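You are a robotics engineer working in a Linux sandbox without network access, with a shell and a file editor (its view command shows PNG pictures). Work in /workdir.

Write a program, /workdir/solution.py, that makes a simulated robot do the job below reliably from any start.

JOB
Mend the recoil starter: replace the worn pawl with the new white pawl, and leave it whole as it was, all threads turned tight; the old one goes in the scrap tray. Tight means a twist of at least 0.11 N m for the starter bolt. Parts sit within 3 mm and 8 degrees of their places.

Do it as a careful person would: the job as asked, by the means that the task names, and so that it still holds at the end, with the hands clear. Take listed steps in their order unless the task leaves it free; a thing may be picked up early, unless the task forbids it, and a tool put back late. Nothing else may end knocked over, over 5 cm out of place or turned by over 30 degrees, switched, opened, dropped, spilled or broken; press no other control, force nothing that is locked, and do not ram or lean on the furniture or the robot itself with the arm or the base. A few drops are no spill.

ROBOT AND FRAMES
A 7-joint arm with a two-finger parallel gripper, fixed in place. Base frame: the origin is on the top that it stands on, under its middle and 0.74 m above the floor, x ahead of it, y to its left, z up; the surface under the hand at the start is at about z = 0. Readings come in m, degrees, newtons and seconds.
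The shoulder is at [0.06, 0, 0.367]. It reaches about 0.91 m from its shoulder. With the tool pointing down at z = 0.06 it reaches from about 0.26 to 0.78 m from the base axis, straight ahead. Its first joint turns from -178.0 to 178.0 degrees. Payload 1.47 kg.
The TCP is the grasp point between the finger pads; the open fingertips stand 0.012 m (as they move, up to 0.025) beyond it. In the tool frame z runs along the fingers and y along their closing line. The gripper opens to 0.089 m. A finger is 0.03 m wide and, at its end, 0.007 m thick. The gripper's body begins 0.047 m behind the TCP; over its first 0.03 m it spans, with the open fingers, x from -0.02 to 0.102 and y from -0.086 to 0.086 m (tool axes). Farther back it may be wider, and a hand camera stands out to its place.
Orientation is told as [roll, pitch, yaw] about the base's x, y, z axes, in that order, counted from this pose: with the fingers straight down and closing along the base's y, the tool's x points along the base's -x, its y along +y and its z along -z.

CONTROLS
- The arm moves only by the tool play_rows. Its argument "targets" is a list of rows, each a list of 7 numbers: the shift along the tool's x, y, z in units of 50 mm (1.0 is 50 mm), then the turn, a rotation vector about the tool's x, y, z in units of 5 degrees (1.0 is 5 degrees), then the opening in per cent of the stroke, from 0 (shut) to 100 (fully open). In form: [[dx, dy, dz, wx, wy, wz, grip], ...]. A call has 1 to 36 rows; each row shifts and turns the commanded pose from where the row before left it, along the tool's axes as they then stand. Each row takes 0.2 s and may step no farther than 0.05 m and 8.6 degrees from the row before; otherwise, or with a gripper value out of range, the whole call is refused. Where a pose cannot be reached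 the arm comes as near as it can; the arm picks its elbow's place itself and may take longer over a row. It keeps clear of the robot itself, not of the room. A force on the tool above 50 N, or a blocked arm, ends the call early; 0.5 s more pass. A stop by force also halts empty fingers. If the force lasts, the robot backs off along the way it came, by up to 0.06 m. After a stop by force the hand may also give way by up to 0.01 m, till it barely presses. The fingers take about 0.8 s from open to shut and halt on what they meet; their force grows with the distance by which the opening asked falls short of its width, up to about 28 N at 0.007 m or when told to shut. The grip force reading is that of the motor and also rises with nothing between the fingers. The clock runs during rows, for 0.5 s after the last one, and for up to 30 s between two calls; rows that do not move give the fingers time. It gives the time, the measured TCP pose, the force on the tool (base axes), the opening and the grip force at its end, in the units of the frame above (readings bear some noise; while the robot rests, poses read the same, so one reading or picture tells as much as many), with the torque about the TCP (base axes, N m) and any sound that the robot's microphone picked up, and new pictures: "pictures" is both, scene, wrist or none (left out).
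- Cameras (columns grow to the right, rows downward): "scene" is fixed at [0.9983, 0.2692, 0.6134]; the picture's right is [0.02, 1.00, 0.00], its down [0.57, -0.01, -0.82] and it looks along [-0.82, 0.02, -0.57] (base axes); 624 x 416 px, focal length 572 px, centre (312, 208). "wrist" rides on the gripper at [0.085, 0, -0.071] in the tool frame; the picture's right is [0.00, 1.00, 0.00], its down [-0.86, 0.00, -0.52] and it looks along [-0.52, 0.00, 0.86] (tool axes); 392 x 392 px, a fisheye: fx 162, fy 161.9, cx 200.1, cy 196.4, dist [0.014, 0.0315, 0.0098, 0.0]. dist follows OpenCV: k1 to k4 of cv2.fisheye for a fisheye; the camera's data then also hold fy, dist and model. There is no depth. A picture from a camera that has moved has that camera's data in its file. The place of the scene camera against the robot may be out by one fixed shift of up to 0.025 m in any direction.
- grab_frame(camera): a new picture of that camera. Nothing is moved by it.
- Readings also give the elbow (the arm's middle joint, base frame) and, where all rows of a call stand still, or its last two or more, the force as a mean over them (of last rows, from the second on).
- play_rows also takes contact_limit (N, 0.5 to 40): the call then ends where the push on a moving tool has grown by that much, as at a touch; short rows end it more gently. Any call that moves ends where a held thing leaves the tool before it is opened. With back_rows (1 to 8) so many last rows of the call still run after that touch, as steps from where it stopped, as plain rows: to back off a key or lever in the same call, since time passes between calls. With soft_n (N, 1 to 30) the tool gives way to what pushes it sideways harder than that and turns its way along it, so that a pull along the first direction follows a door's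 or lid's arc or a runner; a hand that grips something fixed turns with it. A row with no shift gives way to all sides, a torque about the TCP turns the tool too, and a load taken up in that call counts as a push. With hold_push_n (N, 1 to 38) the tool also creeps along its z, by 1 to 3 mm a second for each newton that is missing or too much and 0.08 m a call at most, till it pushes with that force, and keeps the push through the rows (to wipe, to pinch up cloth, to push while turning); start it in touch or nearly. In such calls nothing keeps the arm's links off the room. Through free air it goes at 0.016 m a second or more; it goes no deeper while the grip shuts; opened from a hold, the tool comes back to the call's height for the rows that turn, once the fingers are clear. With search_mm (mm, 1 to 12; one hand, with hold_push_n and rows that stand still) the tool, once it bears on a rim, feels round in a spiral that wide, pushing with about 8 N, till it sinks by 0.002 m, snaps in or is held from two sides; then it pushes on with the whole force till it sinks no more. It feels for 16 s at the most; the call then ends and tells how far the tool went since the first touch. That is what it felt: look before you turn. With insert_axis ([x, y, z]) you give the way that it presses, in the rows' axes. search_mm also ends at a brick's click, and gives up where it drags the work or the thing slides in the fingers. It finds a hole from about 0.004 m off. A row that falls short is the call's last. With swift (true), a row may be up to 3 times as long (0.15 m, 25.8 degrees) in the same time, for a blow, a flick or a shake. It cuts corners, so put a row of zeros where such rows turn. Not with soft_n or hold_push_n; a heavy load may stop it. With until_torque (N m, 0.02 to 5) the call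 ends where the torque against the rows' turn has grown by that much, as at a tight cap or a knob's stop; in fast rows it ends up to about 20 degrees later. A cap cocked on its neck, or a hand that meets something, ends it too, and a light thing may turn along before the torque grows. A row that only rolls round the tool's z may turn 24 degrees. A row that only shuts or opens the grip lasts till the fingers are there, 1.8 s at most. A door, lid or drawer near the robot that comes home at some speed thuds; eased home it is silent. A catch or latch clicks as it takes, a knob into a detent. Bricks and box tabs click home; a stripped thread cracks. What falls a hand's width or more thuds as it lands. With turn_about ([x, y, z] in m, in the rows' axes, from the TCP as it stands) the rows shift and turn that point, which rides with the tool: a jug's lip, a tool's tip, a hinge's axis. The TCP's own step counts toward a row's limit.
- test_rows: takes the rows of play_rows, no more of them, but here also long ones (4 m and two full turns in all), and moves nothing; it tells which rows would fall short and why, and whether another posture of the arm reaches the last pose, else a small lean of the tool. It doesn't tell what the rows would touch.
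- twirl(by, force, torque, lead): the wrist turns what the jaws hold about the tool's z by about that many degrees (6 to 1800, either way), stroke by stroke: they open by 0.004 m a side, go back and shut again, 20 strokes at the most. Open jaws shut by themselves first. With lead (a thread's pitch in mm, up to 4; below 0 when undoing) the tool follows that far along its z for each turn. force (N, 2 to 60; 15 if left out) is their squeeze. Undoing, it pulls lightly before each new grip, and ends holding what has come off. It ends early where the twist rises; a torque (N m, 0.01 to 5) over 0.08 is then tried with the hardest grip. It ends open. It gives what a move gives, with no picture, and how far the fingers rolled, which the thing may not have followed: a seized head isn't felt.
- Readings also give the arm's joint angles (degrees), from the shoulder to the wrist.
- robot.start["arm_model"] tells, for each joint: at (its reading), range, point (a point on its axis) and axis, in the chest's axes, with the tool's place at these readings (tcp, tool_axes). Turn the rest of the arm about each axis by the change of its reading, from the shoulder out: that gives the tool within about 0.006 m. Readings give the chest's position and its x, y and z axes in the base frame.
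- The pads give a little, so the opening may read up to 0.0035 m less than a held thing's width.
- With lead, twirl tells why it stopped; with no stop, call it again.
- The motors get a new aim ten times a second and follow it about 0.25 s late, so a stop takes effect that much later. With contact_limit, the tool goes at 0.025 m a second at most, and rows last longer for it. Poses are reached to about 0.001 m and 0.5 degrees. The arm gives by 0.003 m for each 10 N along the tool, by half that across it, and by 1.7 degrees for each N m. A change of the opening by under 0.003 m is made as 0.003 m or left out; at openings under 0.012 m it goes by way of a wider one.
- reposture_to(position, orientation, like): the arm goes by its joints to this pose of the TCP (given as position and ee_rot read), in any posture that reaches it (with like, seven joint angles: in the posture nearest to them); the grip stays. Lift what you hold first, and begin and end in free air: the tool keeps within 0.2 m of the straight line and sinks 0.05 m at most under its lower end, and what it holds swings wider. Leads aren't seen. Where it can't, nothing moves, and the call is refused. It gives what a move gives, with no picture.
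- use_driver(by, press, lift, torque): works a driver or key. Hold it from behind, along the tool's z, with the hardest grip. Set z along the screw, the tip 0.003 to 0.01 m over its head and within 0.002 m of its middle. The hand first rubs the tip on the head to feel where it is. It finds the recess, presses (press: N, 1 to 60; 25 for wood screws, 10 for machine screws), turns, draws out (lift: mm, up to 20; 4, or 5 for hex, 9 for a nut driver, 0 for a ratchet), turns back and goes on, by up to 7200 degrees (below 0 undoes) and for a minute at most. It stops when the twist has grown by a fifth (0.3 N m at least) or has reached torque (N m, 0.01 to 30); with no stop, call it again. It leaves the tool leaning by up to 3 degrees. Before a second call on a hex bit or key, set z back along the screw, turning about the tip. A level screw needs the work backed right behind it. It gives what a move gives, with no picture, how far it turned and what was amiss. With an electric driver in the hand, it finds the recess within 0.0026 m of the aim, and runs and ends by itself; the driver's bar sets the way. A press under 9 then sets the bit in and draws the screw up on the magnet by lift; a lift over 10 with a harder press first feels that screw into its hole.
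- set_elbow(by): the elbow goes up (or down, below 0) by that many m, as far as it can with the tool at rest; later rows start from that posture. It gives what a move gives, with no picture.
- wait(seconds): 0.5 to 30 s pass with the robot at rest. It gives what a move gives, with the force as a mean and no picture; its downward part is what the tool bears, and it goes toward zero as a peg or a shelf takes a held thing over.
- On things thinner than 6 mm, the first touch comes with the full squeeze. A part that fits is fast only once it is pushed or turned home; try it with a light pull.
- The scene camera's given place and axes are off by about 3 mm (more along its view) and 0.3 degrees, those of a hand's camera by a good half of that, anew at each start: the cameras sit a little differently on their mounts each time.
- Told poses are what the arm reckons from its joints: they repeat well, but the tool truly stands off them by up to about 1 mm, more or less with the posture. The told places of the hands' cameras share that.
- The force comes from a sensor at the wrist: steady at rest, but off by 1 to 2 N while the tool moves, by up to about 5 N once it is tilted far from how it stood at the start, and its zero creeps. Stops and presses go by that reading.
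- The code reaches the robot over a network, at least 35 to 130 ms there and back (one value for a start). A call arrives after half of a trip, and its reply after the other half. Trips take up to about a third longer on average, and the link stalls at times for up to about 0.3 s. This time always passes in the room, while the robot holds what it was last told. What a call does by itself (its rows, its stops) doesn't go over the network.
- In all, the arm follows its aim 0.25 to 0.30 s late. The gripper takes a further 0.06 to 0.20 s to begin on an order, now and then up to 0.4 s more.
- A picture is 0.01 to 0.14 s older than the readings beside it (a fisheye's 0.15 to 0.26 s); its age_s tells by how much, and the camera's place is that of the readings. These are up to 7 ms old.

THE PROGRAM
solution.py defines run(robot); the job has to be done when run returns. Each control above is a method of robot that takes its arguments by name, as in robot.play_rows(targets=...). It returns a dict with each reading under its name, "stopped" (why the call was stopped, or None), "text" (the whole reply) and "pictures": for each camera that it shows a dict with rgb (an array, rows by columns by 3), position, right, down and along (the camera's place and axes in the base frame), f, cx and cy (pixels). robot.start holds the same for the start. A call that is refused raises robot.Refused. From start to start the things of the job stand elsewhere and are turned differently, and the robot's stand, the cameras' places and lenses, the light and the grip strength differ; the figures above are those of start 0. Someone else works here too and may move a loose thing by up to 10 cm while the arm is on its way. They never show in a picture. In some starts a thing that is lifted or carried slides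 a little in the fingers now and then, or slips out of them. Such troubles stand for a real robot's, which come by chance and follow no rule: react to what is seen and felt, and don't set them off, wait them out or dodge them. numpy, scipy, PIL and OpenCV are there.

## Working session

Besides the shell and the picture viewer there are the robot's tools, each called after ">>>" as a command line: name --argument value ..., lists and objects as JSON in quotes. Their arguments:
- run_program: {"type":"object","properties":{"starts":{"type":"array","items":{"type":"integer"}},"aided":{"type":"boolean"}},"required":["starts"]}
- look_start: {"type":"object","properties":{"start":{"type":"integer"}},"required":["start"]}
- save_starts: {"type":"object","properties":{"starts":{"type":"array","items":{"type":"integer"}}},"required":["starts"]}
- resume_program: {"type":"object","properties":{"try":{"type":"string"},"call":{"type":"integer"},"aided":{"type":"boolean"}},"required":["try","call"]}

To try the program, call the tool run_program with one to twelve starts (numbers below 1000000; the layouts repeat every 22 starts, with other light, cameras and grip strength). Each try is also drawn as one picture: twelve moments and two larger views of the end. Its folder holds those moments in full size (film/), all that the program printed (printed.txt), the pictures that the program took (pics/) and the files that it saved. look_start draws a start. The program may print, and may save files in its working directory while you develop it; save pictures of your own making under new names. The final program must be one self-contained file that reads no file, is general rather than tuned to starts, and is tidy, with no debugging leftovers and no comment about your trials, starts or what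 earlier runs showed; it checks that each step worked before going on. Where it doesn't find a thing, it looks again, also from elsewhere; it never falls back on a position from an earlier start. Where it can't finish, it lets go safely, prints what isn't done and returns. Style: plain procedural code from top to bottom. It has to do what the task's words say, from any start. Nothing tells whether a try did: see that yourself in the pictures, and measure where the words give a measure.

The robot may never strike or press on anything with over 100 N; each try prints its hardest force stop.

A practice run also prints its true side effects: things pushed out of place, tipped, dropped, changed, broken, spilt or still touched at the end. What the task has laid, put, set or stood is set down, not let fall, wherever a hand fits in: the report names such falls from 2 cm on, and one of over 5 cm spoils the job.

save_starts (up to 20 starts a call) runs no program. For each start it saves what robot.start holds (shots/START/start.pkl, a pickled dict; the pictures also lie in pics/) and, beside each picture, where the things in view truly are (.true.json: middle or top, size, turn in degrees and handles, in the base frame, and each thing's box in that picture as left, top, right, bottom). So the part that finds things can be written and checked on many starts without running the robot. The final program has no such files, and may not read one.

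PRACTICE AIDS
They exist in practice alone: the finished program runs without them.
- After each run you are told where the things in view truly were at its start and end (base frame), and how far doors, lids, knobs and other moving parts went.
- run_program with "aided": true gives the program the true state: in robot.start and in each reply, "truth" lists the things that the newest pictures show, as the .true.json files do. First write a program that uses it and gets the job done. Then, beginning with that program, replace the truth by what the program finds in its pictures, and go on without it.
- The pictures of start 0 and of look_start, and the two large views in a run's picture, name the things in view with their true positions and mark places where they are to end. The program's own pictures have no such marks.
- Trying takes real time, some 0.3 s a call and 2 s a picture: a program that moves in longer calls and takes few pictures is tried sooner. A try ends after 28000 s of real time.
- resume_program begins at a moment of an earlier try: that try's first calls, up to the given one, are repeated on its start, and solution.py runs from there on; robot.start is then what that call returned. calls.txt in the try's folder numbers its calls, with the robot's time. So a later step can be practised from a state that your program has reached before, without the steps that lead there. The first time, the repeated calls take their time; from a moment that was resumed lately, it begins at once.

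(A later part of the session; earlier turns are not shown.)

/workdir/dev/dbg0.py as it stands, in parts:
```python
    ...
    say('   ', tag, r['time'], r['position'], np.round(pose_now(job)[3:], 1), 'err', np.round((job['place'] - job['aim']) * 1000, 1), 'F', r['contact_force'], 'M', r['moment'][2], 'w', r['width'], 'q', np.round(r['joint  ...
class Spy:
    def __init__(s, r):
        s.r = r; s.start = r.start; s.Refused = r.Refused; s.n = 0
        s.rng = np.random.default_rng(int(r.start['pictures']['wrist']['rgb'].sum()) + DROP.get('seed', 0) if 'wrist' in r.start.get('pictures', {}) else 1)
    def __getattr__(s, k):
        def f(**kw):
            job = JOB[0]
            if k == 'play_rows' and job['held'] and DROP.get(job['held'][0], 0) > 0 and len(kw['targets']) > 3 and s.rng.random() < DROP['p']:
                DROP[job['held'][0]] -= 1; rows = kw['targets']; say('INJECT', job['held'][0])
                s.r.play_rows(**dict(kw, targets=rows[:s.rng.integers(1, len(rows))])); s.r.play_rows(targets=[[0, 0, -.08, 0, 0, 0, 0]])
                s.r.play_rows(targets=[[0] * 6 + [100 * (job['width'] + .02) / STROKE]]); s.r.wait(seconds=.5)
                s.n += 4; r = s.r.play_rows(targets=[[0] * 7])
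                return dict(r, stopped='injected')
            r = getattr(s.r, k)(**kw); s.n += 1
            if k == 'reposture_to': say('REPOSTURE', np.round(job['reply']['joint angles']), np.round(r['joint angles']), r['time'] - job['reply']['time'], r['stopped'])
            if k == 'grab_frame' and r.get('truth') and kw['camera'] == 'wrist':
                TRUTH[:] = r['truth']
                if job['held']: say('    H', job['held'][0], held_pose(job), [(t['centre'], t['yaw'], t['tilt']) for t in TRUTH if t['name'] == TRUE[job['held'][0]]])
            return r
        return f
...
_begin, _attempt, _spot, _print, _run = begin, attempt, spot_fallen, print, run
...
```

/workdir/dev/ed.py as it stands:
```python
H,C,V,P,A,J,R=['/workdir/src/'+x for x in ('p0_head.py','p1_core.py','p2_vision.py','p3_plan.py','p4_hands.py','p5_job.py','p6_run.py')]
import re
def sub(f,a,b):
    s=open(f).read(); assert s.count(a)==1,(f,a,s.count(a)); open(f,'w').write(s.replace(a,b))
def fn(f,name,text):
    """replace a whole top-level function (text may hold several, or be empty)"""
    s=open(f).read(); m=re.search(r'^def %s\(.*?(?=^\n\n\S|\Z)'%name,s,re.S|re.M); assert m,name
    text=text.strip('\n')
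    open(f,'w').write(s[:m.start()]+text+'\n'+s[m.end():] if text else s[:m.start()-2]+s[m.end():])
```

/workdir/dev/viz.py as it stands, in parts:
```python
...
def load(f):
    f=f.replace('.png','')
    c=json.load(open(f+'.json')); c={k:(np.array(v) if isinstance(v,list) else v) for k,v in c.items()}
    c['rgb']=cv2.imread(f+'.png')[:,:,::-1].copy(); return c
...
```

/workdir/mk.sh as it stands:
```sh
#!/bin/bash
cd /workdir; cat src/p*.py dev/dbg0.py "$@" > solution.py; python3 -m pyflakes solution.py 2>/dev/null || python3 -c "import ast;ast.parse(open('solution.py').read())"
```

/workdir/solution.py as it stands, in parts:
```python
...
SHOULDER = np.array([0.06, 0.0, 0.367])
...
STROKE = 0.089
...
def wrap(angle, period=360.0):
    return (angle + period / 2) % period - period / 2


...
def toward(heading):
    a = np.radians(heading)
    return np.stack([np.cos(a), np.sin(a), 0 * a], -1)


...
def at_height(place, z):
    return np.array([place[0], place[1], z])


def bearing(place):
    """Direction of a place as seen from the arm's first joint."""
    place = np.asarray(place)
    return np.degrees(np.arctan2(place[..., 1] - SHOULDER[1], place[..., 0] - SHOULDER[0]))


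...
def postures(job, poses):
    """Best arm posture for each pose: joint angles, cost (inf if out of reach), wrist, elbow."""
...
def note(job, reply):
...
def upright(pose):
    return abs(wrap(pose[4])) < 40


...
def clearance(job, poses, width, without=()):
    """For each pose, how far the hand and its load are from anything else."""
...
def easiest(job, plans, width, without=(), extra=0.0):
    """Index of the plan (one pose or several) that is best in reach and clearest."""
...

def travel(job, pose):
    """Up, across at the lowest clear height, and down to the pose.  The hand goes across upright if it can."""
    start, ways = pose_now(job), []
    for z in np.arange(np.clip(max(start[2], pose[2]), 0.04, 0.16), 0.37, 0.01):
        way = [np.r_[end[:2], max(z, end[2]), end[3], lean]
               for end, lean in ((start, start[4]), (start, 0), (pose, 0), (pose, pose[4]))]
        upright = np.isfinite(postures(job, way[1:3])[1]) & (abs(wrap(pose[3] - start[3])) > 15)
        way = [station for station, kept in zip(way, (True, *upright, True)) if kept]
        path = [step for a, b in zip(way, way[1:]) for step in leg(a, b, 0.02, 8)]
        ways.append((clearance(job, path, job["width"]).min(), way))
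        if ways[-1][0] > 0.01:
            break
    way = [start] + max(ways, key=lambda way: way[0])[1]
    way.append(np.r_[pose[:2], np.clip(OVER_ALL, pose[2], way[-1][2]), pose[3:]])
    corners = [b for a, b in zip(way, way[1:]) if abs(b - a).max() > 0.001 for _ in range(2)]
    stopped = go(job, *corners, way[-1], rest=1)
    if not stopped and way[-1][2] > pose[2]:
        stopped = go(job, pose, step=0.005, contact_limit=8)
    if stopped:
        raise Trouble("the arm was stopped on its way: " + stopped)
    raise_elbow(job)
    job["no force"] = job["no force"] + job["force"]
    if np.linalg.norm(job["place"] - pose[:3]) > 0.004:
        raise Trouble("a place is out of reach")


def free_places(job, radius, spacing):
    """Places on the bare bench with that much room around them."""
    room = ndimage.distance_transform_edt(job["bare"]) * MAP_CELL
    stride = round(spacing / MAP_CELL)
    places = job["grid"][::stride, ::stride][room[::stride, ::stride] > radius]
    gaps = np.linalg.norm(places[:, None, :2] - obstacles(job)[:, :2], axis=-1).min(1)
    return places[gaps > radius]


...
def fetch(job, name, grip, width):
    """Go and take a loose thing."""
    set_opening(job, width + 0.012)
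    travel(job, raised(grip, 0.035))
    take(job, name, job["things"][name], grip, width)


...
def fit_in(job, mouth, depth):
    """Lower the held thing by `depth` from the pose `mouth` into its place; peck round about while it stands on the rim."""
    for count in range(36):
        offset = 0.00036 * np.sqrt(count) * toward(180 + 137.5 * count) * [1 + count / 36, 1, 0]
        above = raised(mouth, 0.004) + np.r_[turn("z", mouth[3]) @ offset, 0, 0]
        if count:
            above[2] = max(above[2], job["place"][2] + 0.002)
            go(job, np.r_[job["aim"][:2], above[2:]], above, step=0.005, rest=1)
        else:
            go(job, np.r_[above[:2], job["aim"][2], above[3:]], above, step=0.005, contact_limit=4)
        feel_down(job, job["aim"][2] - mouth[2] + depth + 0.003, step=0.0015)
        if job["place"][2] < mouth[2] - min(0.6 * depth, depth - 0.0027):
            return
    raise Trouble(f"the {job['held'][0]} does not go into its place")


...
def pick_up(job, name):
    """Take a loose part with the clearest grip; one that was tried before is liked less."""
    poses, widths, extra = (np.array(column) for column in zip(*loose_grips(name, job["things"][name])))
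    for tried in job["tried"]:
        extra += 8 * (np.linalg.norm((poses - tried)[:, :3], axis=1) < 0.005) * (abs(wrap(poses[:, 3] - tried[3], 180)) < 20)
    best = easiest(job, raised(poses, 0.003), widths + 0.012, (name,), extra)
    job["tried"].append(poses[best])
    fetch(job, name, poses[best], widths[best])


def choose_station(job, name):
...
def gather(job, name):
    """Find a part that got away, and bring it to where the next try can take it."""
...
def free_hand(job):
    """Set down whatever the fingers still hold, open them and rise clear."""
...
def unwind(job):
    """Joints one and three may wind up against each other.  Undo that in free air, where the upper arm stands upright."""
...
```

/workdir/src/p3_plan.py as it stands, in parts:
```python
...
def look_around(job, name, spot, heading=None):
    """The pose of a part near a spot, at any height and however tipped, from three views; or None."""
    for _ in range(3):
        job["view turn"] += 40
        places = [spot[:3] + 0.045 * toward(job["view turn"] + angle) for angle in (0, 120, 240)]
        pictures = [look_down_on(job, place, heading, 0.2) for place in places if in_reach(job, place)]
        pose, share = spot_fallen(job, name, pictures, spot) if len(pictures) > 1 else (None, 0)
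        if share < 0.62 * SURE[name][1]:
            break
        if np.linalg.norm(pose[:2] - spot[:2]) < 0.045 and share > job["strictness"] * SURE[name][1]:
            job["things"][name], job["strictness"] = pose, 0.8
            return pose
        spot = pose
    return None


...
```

```bash
cd /workdir && ./lq 033_start1 "out of reach" 9 12 1 170 | grep -v "free_hand\|gather\|locate\|set_op"; grep -h REPOST runs/033_start1/log.txt | head -3;  grep -n "stopped" runs/033_start1/log.txt | grep -v "changed by" | cut -c1-250 | head -3; ./lq 033_start1 "upside" 9 0 1 150; echo; grep "PRINT\|T starter bolt\|= spot\|take bolt\|set_down" runs/033_start9/log.txt | sed -n '/DROP 2/,$p' | sed 's/  */ /g; s/T starter bolt/T/; s/= spot_fallen/S/' | uniq | cut -c1-110 | head -26
```

```text
 #205 play 451.4 [0.1324 0.3151 0.1289] [166.9 -0. ] F [0.5 -0.6 0.0] w 0.0275 q [3 -6 77 158 16 24 -101] 
 #207 play 453.5 [0.0641 0.3904 0.129] [-168.1 -0. ] F [0.0 -0.8 0.5] w 0.0275 q [-32 -16 125 145 27 29 -122] 
#208 spot_fallen bolt . [0.0039 0.3341 0.0092 -20.6056 71.2855]
 T starter bolt [0.009 0.331 0.008] -50.0 72 [-0.009 0.025]
 = spot_fallen ([0.0042 0.3331 0.0084 345.7588 70.7771] 0.6475)
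#208 choose_station bolt
 #210 play 478.4 [-0.0227 0.3412 0.1292] [-14.2 18. ] F [-0.4 -0.1 0.5] w 0.0248 q [-50 -8 161 144 -19 40 140] 
PRINT Trying again: a place is out of reach
 #211 play[8] 479.5 [-0.0225 0.3401 0.1403] [-14.2 18. ] F [-0.3 -0.4 -0.2] w 0.0248 q [-50 -6 160 144 -19 42 140] 
 #212 play 484.9 [0.3566 0.2521 0.18] [40.3 0. ] F [-0.2 -0.1 0.2] w 0.0248 q [-64 1 104 145 -2 36 2] 
REPOSTURE [-64. 1. 104. 145. -2. 36. 2.] [-53. 0. 94. 144. 0. 36. -0.] 3.1000000000000227 None
 #215 play 494.8 [0.092 0.2601 0.1292] [159.4 -0. ] F [0.0 -0.5 0.4] w 0.0887 q [-41 26 111 168 -49 32 -42] 
 #218 play 498.3 [0.1214 0.346 0.129] [168.3 -0. ] F [0.0 -0.4 0.4] w 0.0887 q [-53 -4 134 154 6 24 -93] 
 #220 play 500.7 [0.0438 0.372 0.1288] [-164.3 -0. ] F [0.0 -0.5 0.3] w 0.0887 q [-54 -7 148 149 8 25 -109] 
#221 spot_fallen bolt . [0.0042 0.3331 0.01 345.7588 71. ]
 T starter bolt [0.009 0.331 0.008] -50.0 72 [-0.009 0.025]
REPOSTURE [-64.   1. 104. 145.  -2.  36.   2.] [-53.   0.  94. 144.   0.  36.  -0.] 3.1000000000000227 None
REPOSTURE [-68.  -0. 108. 145.   1.  35.  -0.] [-68.   0. 108. 144.   0.  36.   0.] 2.8999999999999773 None
200:    #156 play[4] 309.6 [0.1865, 0.3363, 0.0473] [61.9  0. ] err [0.2 0.3 0.7] F [-0.7, -0.5, 2.6] M 0.01 w 0.026 q [48, 23, 15, 148, -32, 11, 31] stopped in row 9: the force on the tool passed its limit at 50 N (the 
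 #171 set_opening 362.5 [0.3089 0.2622 0.1295] [134.6 -0. ] F [0.0 -0.3 0.4] w 0.0257 q [35 4 11 151 -2 25 -87] 
 #172 play 367.5 [0.2151 0.2929 0.1055] [15.6 0. ] F [-0.2 -0.3 0.2] w 0.0257 q [45 5 16 157 -5 18 50] 
 #173 play[8] 369.3 [0.2156 0.2938 0.0796] [15.6 0. ] F [0.0 -0.5 0.4] w 0.0257 q [46 12 13 156 -11 13 54] 
#173 take bolt [0.2154 0.2933 0.0142 0.6173 0. ] [0.2154 0.2933 0.0443 15.6173 0. ] 0.0140
#173 come_down bolt [0.2154 0.2933 0.0443 15.6173 0. ]
 #174 play[4] 371.6 [0.2154 0.2932 0.0443] [15.6 0. ] F [-0.2 -0.3 0.0] w 0.0257 q [52 20 6 155 -17 6 59] 
#174 shut_on bolt [0.2154 0.2933 0.0142 0.6173 0. ] 0.0140
 #175 set_opening 372.8 [0.2153 0.2932 0.0443] [15.6 0. ] F [-0.2 -0.4 0.0] w 0.0068 q [52 20 6 155 -17 6 59] 
 #176 play[5] 374.0 [0.2156 0.2935 0.0589] [15.6 0. ] F [0.0 -0.2 0.0] w 0.0068 q [50 16 9 156 -15 9 57] 
PRINT Trying again: the bolt is upside down

PRINT DROP 2 0.296 of 0.384
PRINT Trying again: dropped
 T [0.036, -0.298, 0.036] -22.0 89 [0.024, 0.049]
 S ([ 0.038 -0.2943 0.0362 245.9337 89.5238], 0.5193)
#256 take bolt [ 0.038 -0.2943 0.0362 245.9337 89.5238] [ 0.0469 -0.3038 0.0557 335.9337 0. ] 0.0350
#259 set_down [ -0.0263 -0.5336 0.0325 -355.476 0. ]
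 T [-0.035, -0.53, 0.012] -101.0 108 [-0.003, 0.027]
 S ([ -0.0351 -0.5256 0.0103 259.7974 106.085 ], 0.7197)
#274 take bolt [ -0.0351 -0.5256 0.0103 259.7974 106.085 ] [ -0.0316 -0.5061 0.0291 259.7974 0. ] 0.0140
#277 set_down [ -0.0557 -0.5215 0.0294 -385.476 0. ]
 T [-0.033, -0.531, 0.012] -24.0 108 [-0.003, 0.027]
 S ([ -0.0378 -0.5298 0.0099 -22.9881 103.1679], 0.6654)
#290 take bolt [ -0.0378 -0.5298 0.0099 -22.9881 103.1679] [ -0.0333 -0.5317 0.0306 247.0119 0. ] 0.0350
#293 set_down [ -0.0339 -0.5327 0.0305 -115.476 -0. ]
 T [-0.033, -0.532, 0.012] -25.0 108 [-0.003, 0.027]
 S ([ -0.0371 -0.5312 0.0098 -23.7735 105.292 ], 0.7643)
#306 take bolt [ -0.0371 -0.5312 0.0098 -23.7735 105.292 ] [ -0.0198 -0.5388 0.0309 156.2265 0. ] 0.0080
#309 set_down [ -0.0212 -0.538 0.031 154.524 0. ]
 T [-0.034, -0.532, 0.012] -25.0 108 [-0.003, 0.027]
 S ([ -0.0386 -0.531 0.009 336.3896 104.6239], 0.7112)
#322 take bolt [ -0.0386 -0.531 0.009 336.3896 104.6239] [ -0.0365 -0.5384 0.0298 606.3896 0. ] 0.0350
#325 set_down [ -0.0364 -0.5374 0.0309 -475.476 -0. ]
 T [-0.034, -0.531, 0.012] -27.0 108 [-0.003, 0.027]
 S ([ -0.0373 -0.5303 0.0102 335.868 104.9149], 0.7285)
PRINT Trying again: the bolt does not come to lie right
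 T [-0.034, -0.531, 0.012] -27.0 108 [-0.003, 0.027]
```

```bash
cd /workdir && cat > /tmp/e.py <<'E'
exec(open('/workdir/dev/ed.py').read())
fn(R,'unwind','')
sub(R,'''            if count:
                free_hand(job)
            unwind(job)
            if count and part and (part not in job["seated"] or count % 2 == 0):
                gather(job, part)
''','''            if count:
                free_hand(job)
                if part and (part not in job["seated"] or count % 2 == 0):
                    gather(job, part)
''')
sub(P,'def travel(job, pose):','def cross(job, pose):')
sub(P,'''def free_places(''','''def unwind(job, pose):
    """Joints one and three may wind up against each other.  Undo that near a pose, where the upper arm is nearly upright."""
    way, facing = bearing(pose), np.clip(wrap(pose[3] - bearing(pose)), -90, 90)
    poses = np.array([np.r_[at_height(SHOULDER + out * toward(way + aside), 0.18), way + aside + facing, 0]
                      for aside in (0, -20, 20, -40, 40) for out in np.arange(0.3, 0.5, 0.01)])
    angles = np.nan_to_num(postures(job, poses)[0])
    best = easiest(job, poses, STROKE, extra=abs(angles[:, 1] - 4) / 4 + abs(angles[:, 2]) / 30 + abs(wrap(bearing(poses) - way)) / 40
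                   + 200 * (0.05 - clearance(job, poses, STROKE)))
    try:
        cross(job, poses[best])
    except Trouble:
        if job["place"][2] < 0.13:
            raise
    note(job, job["robot"].reposture_to(position=poses[best, :3].tolist(), like=angles[best].tolist(),
                                        orientation=[0, 0, float(wrap(poses[best, 3] - 180))]))
    job["aim"], job["aim_axes"] = job["place"], job["axes"]


def travel(job, pose):
    """Go to a pose; with empty fingers and some way to go, unwind the arm first if it needs that."""
    far = np.linalg.norm(pose[:2] - job["aim"][:2]) > 0.03 or abs(pose[4]) > 30
    if far and abs(job["reply"]["joint angles"][2]) > 90 and "leaflet" in job and not job["held"]:
        unwind(job, pose)
    cross(job, pose)


def free_places(''')
sub(A,'''    fetch(job, name, poses[best], widths[best])
''','''    fetch(job, name, poses[best], widths[best])
    job["tried"].pop()
''')
sub(A,'one that was tried before is liked less','one that has failed is liked less')
sub('/workdir/dev/dbg0.py',"r['time'] - job['reply']['time'], r['stopped'])","r['stopped'], 'dev', swept(s.start['arm_model'], job['reply']['joint angles'], r['joint angles']))")
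sub('/workdir/dev/dbg0.py','class Spy:','''def swept(m, a, b):
    P = []
    for t in np.linspace(0, 1, 11):
        p = np.array(m['tcp'], float); q = np.array(a) * (1 - t) + np.array(b) * t
        for j in range(6, -1, -1):
            p = m['point'][j] + Rotation.from_rotvec(np.array(m['axis'][j]) * (q[j] - m['at'][j]), degrees=True).apply(p - m['point'][j])
        P.append(p)
    P = (np.array(P) - P[-1]) * 1000
    return 'xy %.0f z %.0f..%.0f' % (np.hypot(*P[:, :2].T).max(), P[:, 2].min(), P[:, 2].max())
class Spy:''')
E
python3 /tmp/e.py; ./mk.sh dev/e0.py && cd /tmp && python3 -c "
exec(open('/workdir/solution.py').read())
d=pickle.load(open('/workdir/shots/0/start.pkl','rb'))
_print(swept(d['arm_model'],[103,16,-88,143,26,39,-19],[27,0,-13,145,0,35,0]))" && echo ok; rm /workdir/runs/033*/fall_*
```

```text
xy 16 z -30..4
ok
```

>>> run_program --starts '[34,35,36,37,38,39,40,41,42,43]' --aided true

```text
start 34: the program ran to its end; ended at 597 s after 295 calls; force stops 0; side effects: none; picture: runs/034_start34/film.png
truly, at the start (base frame, m): recoil starter middle [0.383, 0.119, 0.031], turned -14.0 degrees; white pawl middle [0.344, 0.117, 0.032], turned 166.0 degrees; white pawl middle [0.525, 0.012, 0.011], turned -130.0 degrees; guide plate middle [0.375, 0.121, 0.051], turned -14.0 degrees; brake washer middle [0.375, 0.121, 0.059], turned -14.0 degrees; starter bolt middle [0.375, 0.121, 0.057], turned -14.0 degrees; scrap top [0.671, 0.172, 0.004], turned -2.0 degrees; pawl block middle [0.636, 0.033, 0.008], turned -2.0 degrees
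truly, at the end (base frame, m): recoil starter middle [0.383, 0.12, 0.031], turned -14.0 degrees; white pawl middle [0.406, 0.126, 0.032], turned -12.0 degrees; guide plate middle [0.375, 0.121, 0.051], turned -14.0 degrees; brake washer middle [0.375, 0.122, 0.059], turned -15.0 degrees; starter bolt middle [0.375, 0.122, 0.057], turned 104.0 degrees; worn pawl middle [0.673, 0.172, 0.011], turned -74.0 degrees; scrap top [0.671, 0.172, 0.004], turned -2.0 degrees; starter leaflet middle [0.334, 0.363, 0.133], turned -4.0 degrees; pawl block middle [0.636, 0.033, 0.008], turned -2.0 degrees; scrap tray middle [0.671, 0.172, 0.015], turned -2.0 degrees
The starter is mended.

start 35: the program ran to its end; ended at 82 s after 52 calls; force stops 0; side effects: none; picture: runs/034_start35/film.png
truly, at the start (base frame, m): recoil starter middle [0.329, -0.409, 0.031], turned 43.0 degrees; white pawl middle [0.2, 0.092, 0.011], turned 18.0 degrees; guide plate middle [0.323, -0.414, 0.051], turned 43.0 degrees; brake washer middle [0.323, -0.414, 0.059], turned 43.0 degrees; starter bolt middle [0.323, -0.414, 0.057], turned 43.0 degrees; worn pawl middle [0.336, -0.386, 0.032], turned 43.0 degrees; scrap top [0.231, -0.138, 0.004], turned 163.0 degrees; starter leaflet middle [0.022, -0.407, 0.133], turned 92.0 degrees; scrap tray middle [0.231, -0.138, 0.015], turned 163.0 degrees; length of timber middle [0.168, -0.747, 0.019], turned -169.0 degrees
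truly, at the end (base frame, m): recoil starter middle [0.329, -0.409, 0.031], turned 43.0 degrees; white pawl middle [0.2, 0.092, 0.011], turned 18.0 degrees; guide plate middle [0.323, -0.414, 0.051], turned 43.0 degrees; brake washer middle [0.323, -0.414, 0.059], turned 43.0 degrees; starter bolt middle [0.323, -0.414, 0.057], turned 43.0 degrees; worn pawl middle [0.336, -0.386, 0.032], turned 43.0 degrees; scrap top [0.231, -0.138, 0.004], turned 163.0 degrees; pawl block middle [0.256, 0.066, 0.008], turned 124.0 degrees; scrap tray middle [0.231, -0.138, 0.015], turned 163.0 degrees; label feeder middle [-0.013, 0.435, 0.038], turned 104.0 degrees
Trying again: a place is out of reach
Trying again: a place is out of reach
Trying again: a place is out of reach
Trying again: a place is out of reach
Trying again: a place is out of reach
Trying again: a place is out of reach
Trying again: a place is out of reach
Trying again: a place is out of reach
Trying again: a place is out of reach
Trying again: a place is out of reach
Trying again: a place is out of reach
Trying again: a place is out of reach
Trying again: a place is out of reach
Trying again: a place is out of reach
Trying again: a place is out of reach
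Trying again: a place is out of reach
Trying again: a place is out of reach
Trying again: a place is out of reach
Trying again: a place is out of reach
Trying again: a place is out of reach
Not done: lay the new pawl ready, take the bolt out, take the washer o

start 36: the program ran to its end; ended at 586 s after 296 calls; force stops 0; side effects: none; picture: runs/034_start36/film.png
truly, at the start (base frame, m): recoil starter middle [0.313, 0.152, 0.031], turned 84.0 degrees; white pawl middle [0.32, 0.114, 0.032], turned -96.0 degrees; white pawl middle [0.473, 0.03, 0.011], turned -176.0 degrees; guide plate middle [0.312, 0.144, 0.051], turned 84.0 degrees; brake washer middle [0.312, 0.144, 0.059], turned 84.0 degrees; starter bolt middle [0.312, 0.144, 0.057], turned 84.0 degrees; scrap top [0.625, 0.277, 0.004], turned 8.0 degrees; pawl block middle [0.615, 0.134, 0.008], turned 8.0 degrees
truly, at the end (base frame, m): recoil starter middle [0.313, 0.153, 0.031], turned 83.0 degrees; white pawl middle [0.321, 0.114, 0.032], turned -97.0 degrees; guide plate middle [0.312, 0.145, 0.051], turned 83.0 degrees; brake washer middle [0.312, 0.144, 0.059], turned 83.0 degrees; starter bolt middle [0.312, 0.145, 0.057], turned 174.0 degrees; worn pawl middle [0.623, 0.276, 0.011], turned 117.0 degrees; scrap top [0.625, 0.277, 0.004], turned 8.0 degrees; pawl block middle [0.615, 0.134, 0.008], turned 8.0 degrees; starter leaflet middle [0.317, 0.483, 0.133], turned 10.0 degrees; scrap tray middle [0.625, 0.277, 0.015], turned 8.0 degrees
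The starter is mended.

start 37: the program ran to its end; ended at 591 s after 294 calls; force stops 1, the hardest at 76 N; side effects: none; picture: runs/034_start37/film.png
truly, at the start (base frame, m): recoil starter middle [0.334, 0.089, 0.031], turned 3.0 degrees; white pawl middle [0.498, -0.085, 0.006], turned 100.0 degrees; guide plate middle [0.326, 0.088, 0.051], turned 3.0 degrees; brake washer middle [0.326, 0.088, 0.059], turned 3.0 degrees; starter bolt middle [0.326, 0.088, 0.057], turned 3.0 degrees; scrap top [0.665, 0.133, 0.004], turned -5.0 degrees; starter leaflet middle [0.314, 0.403, 0.133], turned 1.0 degrees; scrap tray middle [0.665, 0.133, 0.015], turned -5.0 degrees; pawl block middle [0.532, -0.056, 0.008], turned -13.0 degrees
truly, at the end (base frame, m): recoil starter middle [0.333, 0.084, 0.031], turned 3.0 degrees; white pawl middle [0.353, 0.097, 0.032], turned 1.0 degrees; guide plate middle [0.325, 0.084, 0.051], turned 2.0 degrees; brake washer middle [0.325, 0.084, 0.059], turned 4.0 degrees; starter bolt middle [0.325, 0.084, 0.057], turned 102.0 degrees; worn pawl middle [0.667, 0.135, 0.011], turned -78.0 degrees; scrap top [0.665, 0.133, 0.004], turned -5.0 degrees; pawl block middle [0.532, -0.056, 0.008], turned -13.0 degrees; starter leaflet middle [0.314, 0.403, 0.133], turned 1.0 degrees; scrap tray middle [0.665, 0.133, 0.015], turned -5.0 degrees
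The starter is mended.

start 38: the program ran to its end; ended at 622 s after 313 calls; force stops 0; side effects: none; picture: runs/034_start38/film.png
truly, at the start (base frame, m): recoil starter middle [0.253, -0.161, 0.031], turned -80.0 degrees; white pawl middle [0.41, -0.34, 0.011], turned 152.0 degrees; guide plate middle [0.252, -0.153, 0.051], turned -80.0 degrees; brake washer middle [0.252, -0.153, 0.059], turned -80.0 degrees; starter bolt middle [0.252, -0.153, 0.057], turned -80.0 degrees; scrap top [0.592, -0.328, 0.004], turned -45.0 degrees; pawl block middle [0.472, -0.407, 0.008], turned -45.0 degrees; scrap tray middle [0.592, -0.328, 0.015], turned -45.0 degrees
truly, at the end (base frame, m): recoil starter middle [0.252, -0.16, 0.031], turned -78.0 degrees; white pawl middle [0.268, -0.177, 0.032], turned -77.0 degrees; guide plate middle [0.251, -0.152, 0.051], turned -78.0 degrees; brake washer middle [0.251, -0.152, 0.059], turned -80.0 degrees; starter bolt middle [0.251, -0.152, 0.057], turned 47.0 degrees; worn pawl middle [0.594, -0.331, 0.011], turned -119.0 degrees; scrap top [0.592, -0.328, 0.004], turned -45.0 degrees; starter leaflet middle [0.545, 0.039, 0.133], turned -53.0 degrees; pawl block middle [0.472, -0.407, 0.008], turned -45.0 degrees; scrap tray middle [0.592, -0.328, 0.015], turned -45.0 degrees
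The starter is mended.

start 39: the program ran to its end; ended at 617 s after 291 calls; force stops 0; side effects: none; picture: runs/034_start39/film.png
truly, at the start (base frame, m): recoil starter middle [0.302, 0.129, 0.031], turned 47.0 degrees; white pawl middle [0.286, 0.094, 0.032], turned -133.0 degrees; white pawl middle [0.519, -0.028, 0.011], turned -116.0 degrees; guide plate middle [0.297, 0.123, 0.051], turned 47.0 degrees; brake washer middle [0.297, 0.123, 0.059], turned 47.0 degrees; starter bolt middle [0.297, 0.123, 0.057], turned 47.0 degrees; scrap top [0.565, 0.129, 0.004], turned -86.0 degrees; pawl block middle [0.656, 0.091, 0.008], turned 3.0 degrees; scrap tray middle [0.565, 0.129, 0.015], turned -86.0 degrees
truly, at the end (base frame, m): recoil starter middle [0.303, 0.13, 0.031], turned 47.0 degrees; white pawl middle [0.309, 0.153, 0.032], turned 46.0 degrees; guide plate middle [0.298, 0.124, 0.051], turned 47.0 degrees; brake washer middle [0.298, 0.124, 0.059], turned 46.0 degrees; starter bolt middle [0.298, 0.124, 0.057], turned 170.0 degrees; worn pawl middle [0.565, 0.128, 0.011], turned 105.0 degrees; scrap top [0.565, 0.13, 0.004], turned -86.0 degrees; scrap tray middle [0.565, 0.13, 0.015], turned -86.0 degrees; starter leaflet middle [0.367, 0.453, 0.133], turned 4.0 degrees; pawl block middle [0.656, 0.091, 0.008], turned 3.0 degrees; length of timber middle [-0.059, 0.354, 0.019], turned 90.0 degrees
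The starter is mended.

start 40: the program ran to its end; ended at 616 s after 305 calls; force stops 0; side effects: none; picture: runs/034_start40/film.png
truly, at the start (base frame, m): recoil starter middle [0.371, 0.163, 0.031], turned 80.0 degrees; white pawl middle [0.376, 0.125, 0.032], turned -100.0 degrees; white pawl middle [0.572, 0.278, 0.011], turned 111.0 degrees; guide plate middle [0.369, 0.155, 0.051], turned 80.0 degrees; brake washer middle [0.369, 0.155, 0.059], turned 80.0 degrees; starter bolt middle [0.369, 0.155, 0.057], turned 80.0 degrees; scrap top [0.586, 0.341, 0.004], turned 14.0 degrees; pawl block middle [0.592, 0.198, 0.008], turned 14.0 degrees
truly, at the end (base frame, m): recoil starter middle [0.372, 0.164, 0.031], turned 77.0 degrees; white pawl middle [0.375, 0.125, 0.032], turned -103.0 degrees; guide plate middle [0.37, 0.156, 0.051], turned 77.0 degrees; brake washer middle [0.37, 0.156, 0.059], turned 76.0 degrees; starter bolt middle [0.37, 0.156, 0.057], turned 167.0 degrees; worn pawl middle [0.593, 0.327, 0.01], turned -154.0 degrees; scrap top [0.586, 0.341, 0.004], turned 14.0 degrees; pawl block middle [0.592, 0.198, 0.008], turned 15.0 degrees; scrap tray middle [0.586, 0.341, 0.015], turned 14.0 degrees; starter leaflet middle [0.24, 0.505, 0.133], turned 19.0 degrees
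The starter is mended.

start 41: the program ran to its end; ended at 670 s after 309 calls; force stops 0; side effects: none; picture: runs/034_start41/film.png
truly, at the start (base frame, m): recoil starter middle [0.251, -0.116, 0.031], turned -51.0 degrees; white pawl middle [0.106, -0.294, 0.011], turned -124.0 degrees; guide plate middle [0.246, -0.109, 0.051], turned -51.0 degrees; brake washer middle [0.246, -0.109, 0.059], turned -51.0 degrees; starter bolt middle [0.246, -0.109, 0.057], turned -51.0 degrees; worn pawl middle [0.273, -0.124, 0.032], turned -51.0 degrees; scrap top [0.419, -0.28, 0.004], turned -56.0 degrees; pawl block middle [0.286, -0.333, 0.008], turned -56.0 degrees; scrap tray middle [0.419, -0.28, 0.015], turned -56.0 degrees
truly, at the end (base frame, m): recoil starter middle [0.25, -0.116, 0.031], turned -51.0 degrees; white pawl middle [0.272, -0.124, 0.032], turned -49.0 degrees; guide plate middle [0.245, -0.109, 0.051], turned -51.0 degrees; brake washer middle [0.245, -0.11, 0.059], turned -51.0 degrees; starter bolt middle [0.245, -0.11, 0.057], turned 57.0 degrees; worn pawl middle [0.43, -0.268, 0.01], turned -44.0 degrees; scrap top [0.419, -0.28, 0.004], turned -56.0 degrees; starter leaflet middle [0.421, 0.041, 0.133], turned -56.0 degrees; pawl block middle [0.286, -0.333, 0.008], turned -56.0 degrees; scrap tray middle [0.419, -0.28, 0.015], turned -56.0 degrees
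plate does not come away
The starter is mended.

start 42: the program ran to its end; ended at 610 s after 306 calls; force stops 0; side effects: none; picture: runs/034_start42/film.png
truly, at the start (base frame, m): recoil starter middle [0.283, 0.202, 0.031], turned -34.0 degrees; white pawl middle [0.667, 0.177, 0.011], turned -110.0 degrees; guide plate middle [0.276, 0.207, 0.051], turned -34.0 degrees; brake washer middle [0.276, 0.207, 0.059], turned -34.0 degrees; starter bolt middle [0.276, 0.207, 0.057], turned -34.0 degrees; worn pawl middle [0.307, 0.2, 0.032], turned -34.0 degrees; scrap top [0.627, 0.297, 0.004], turned 8.0 degrees; pawl block middle [0.617, 0.154, 0.008], turned 8.0 degrees; scrap tray middle [0.627, 0.297, 0.015], turned 8.0 degrees
truly, at the end (base frame, m): recoil starter middle [0.284, 0.203, 0.031], turned -33.0 degrees; white pawl middle [0.308, 0.201, 0.032], turned -33.0 degrees; guide plate middle [0.277, 0.207, 0.051], turned -33.0 degrees; brake washer middle [0.276, 0.207, 0.059], turned -35.0 degrees; starter bolt middle [0.277, 0.207, 0.057], turned 64.0 degrees; worn pawl middle [0.628, 0.297, 0.011], turned -61.0 degrees; scrap top [0.627, 0.297, 0.004], turned 8.0 degrees; starter leaflet middle [0.186, 0.461, 0.133], turned 12.0 degrees; pawl block middle [0.617, 0.153, 0.008], turned 8.0 degrees; scrap tray middle [0.627, 0.297, 0.015], turned 8.0 degrees; length of timber middle [-0.119, 0.35, 0.019], turned 95.0 degrees
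The starter is mended.

start 43: the program ran to its end; ended at 671 s after 320 calls; force stops 0; side effects: none; picture: runs/034_start43/film.png
truly, at the start (base frame, m): recoil starter middle [0.228, -0.152, 0.031], turned -48.0 degrees; white pawl middle [0.259, -0.308, 0.011], turned 146.0 degrees; guide plate middle [0.223, -0.146, 0.051], turned -48.0 degrees; brake washer middle [0.223, -0.146, 0.059], turned -48.0 degrees; starter bolt middle [0.223, -0.146, 0.057], turned -48.0 degrees; scrap top [0.456, -0.31, 0.004], turned -48.0 degrees; starter leaflet middle [0.424, 0.034, 0.133], turned -60.0 degrees; scrap tray middle [0.456, -0.31, 0.015], turned -48.0 degrees; pawl block middle [0.332, -0.382, 0.008], turned -48.0 degrees
truly, at the end (base frame, m): recoil starter middle [0.227, -0.152, 0.031], turned -50.0 degrees; white pawl middle [0.25, -0.16, 0.032], turned -50.0 degrees; guide plate middle [0.222, -0.146, 0.051], turned -50.0 degrees; brake washer middle [0.222, -0.146, 0.059], turned -51.0 degrees; starter bolt middle [0.222, -0.146, 0.057], turned 35.0 degrees; worn pawl middle [0.458, -0.311, 0.011], turned -126.0 degrees; scrap top [0.456, -0.31, 0.004], turned -48.0 degrees; starter leaflet middle [0.424, 0.034, 0.133], turned -60.0 degrees; pawl block middle [0.332, -0.382, 0.008], turned -48.0 degrees; scrap tray middle [0.456, -0.31, 0.015], turned -48.0 degrees
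plate does not come away
The starter is mended.
```

```bash
cd /workdir && wc src/*.py && ls runs | tail -30
```

```text
   66   639  4124 src/p0_head.py
  251  1400 11172 src/p1_core.py
  397  2580 21152 src/p2_vision.py
  378  2358 19407 src/p3_plan.py
  284  1782 13761 src/p4_hands.py
  270  1329 11734 src/p5_job.py
   76   332  3009 src/p6_run.py
 1722 10420 84359 total
029_start32
029_start33
030_start1
030_start2
030_start4
030_start7
031_start1
031_start2
031_start4
031_start7
032_start1
032_start11
032_start13
032_start16
032_start6
032_start9
033_start1
033_start13
033_start19
033_start9
034_start34
034_start35
034_start36
034_start37
034_start38
034_start39
034_start40
034_start41
034_start42
034_start43
```

```bash
cd /workdir && ./lq 034_start35 "out of reach" 14 6; grep -n "passed its limit" runs/034_start37/log.txt | cut -c1-300; grep -h REPOST runs/034*/log.txt | cut -c1-250
```

```text
 = recognise [0.2306 -0.1367 0. 163.1515 0. ]
#26 recognise block . [0.27 -0.274 0. ] 0.5500
 = recognise [0.2555 0.0655 0. 124.3055 0. ]
 T recoil starter [0.329 -0.409 0.031] 43.0 0 [0.0 0.061]
STEP lay_pawl_ready call 26
#26 find pawl None
 #29 play 58.5 [0.2551 0.0988 0.1002] [173.8 15. ] F [0.4 -0.2 0.7] w 0.0889 q [-85 22 95 167 -31 34 -132] 
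 #30 play[8] 60.0 [0.2558 0.0987 0.0797] [173.8 15. ] F [0.4 0.1 0.7] w 0.0889 q [-67 18 77 166 -31 28 -133] 
#31 recognise pawl . [0.192 0.106 0.006 15. 0. ] 0.1400
 = recognise [0.2002 0.0922 0.006 197.9931 180. ]
 = find [0.2002 0.0922 0.006 197.9931 180. ]
#31 choose_station pawl
 #32 set_opening 62.4 [0.2547 0.0988 0.0795] [173.8 15. ] F [0.5 0.0 0.5] w 0.0187 q [-68 18 77 166 -31 27 -133] 
 #33 play 67.3 [0.2289 0.1032 0.0796] [106.4 -0.1] F [0.5 0.2 -0.2] w 0.0187 q [21 -5 21 181 26 4 -91] 
PRINT Trying again: a place is out of reach
#33 free_hand
 #34 play[8] 68.1 [0.229 0.1033 0.0795] [106.4 -0.1] F [0.4 0.2 -0.1] w 0.0187 q [21 -5 21 181 26 4 -91] 
PRINT Trying again: a place is out of reach
#34 free_hand
 #35 play[8] 68.9 [0.229 0.1033 0.0795] [106.4 -0.1] F [0.3 -0.2 -0.1] w 0.0187 q [21 -5 21 181 26 4 -91] 
PRINT Trying again: a place is out of reach
62:    #50 play[3] 94.1 [0.328, 0.089, 0.0983] [-87.4   0. ] err [0.1 0.2 0.6] F [0.5, -1.4, 2.0] M 0.0 w 0.0 q [110, 6, -85, 166, 25, 16, 88] stopped in row 10: the force on the tool passed its limit at 76 N (the
REPOSTURE [-58.  14.  68. 138. -20.  39. 105.] [ 10.   5.   1. 138.  -0.  37.  90.] None dev xy 11 z -20..0
REPOSTURE [ 135.   -9. -121.  138.  -13.   37.  -80.] [ 15.   5.  -1. 139.   0.  36. -90.] None dev xy 18 z -0..44
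REPOSTURE [  40.  -19. -105.  137.  -28.   41.  -69.] [-60.   5.  -4. 138.   0.  37. -90.] None dev xy 24 z -0..66
```

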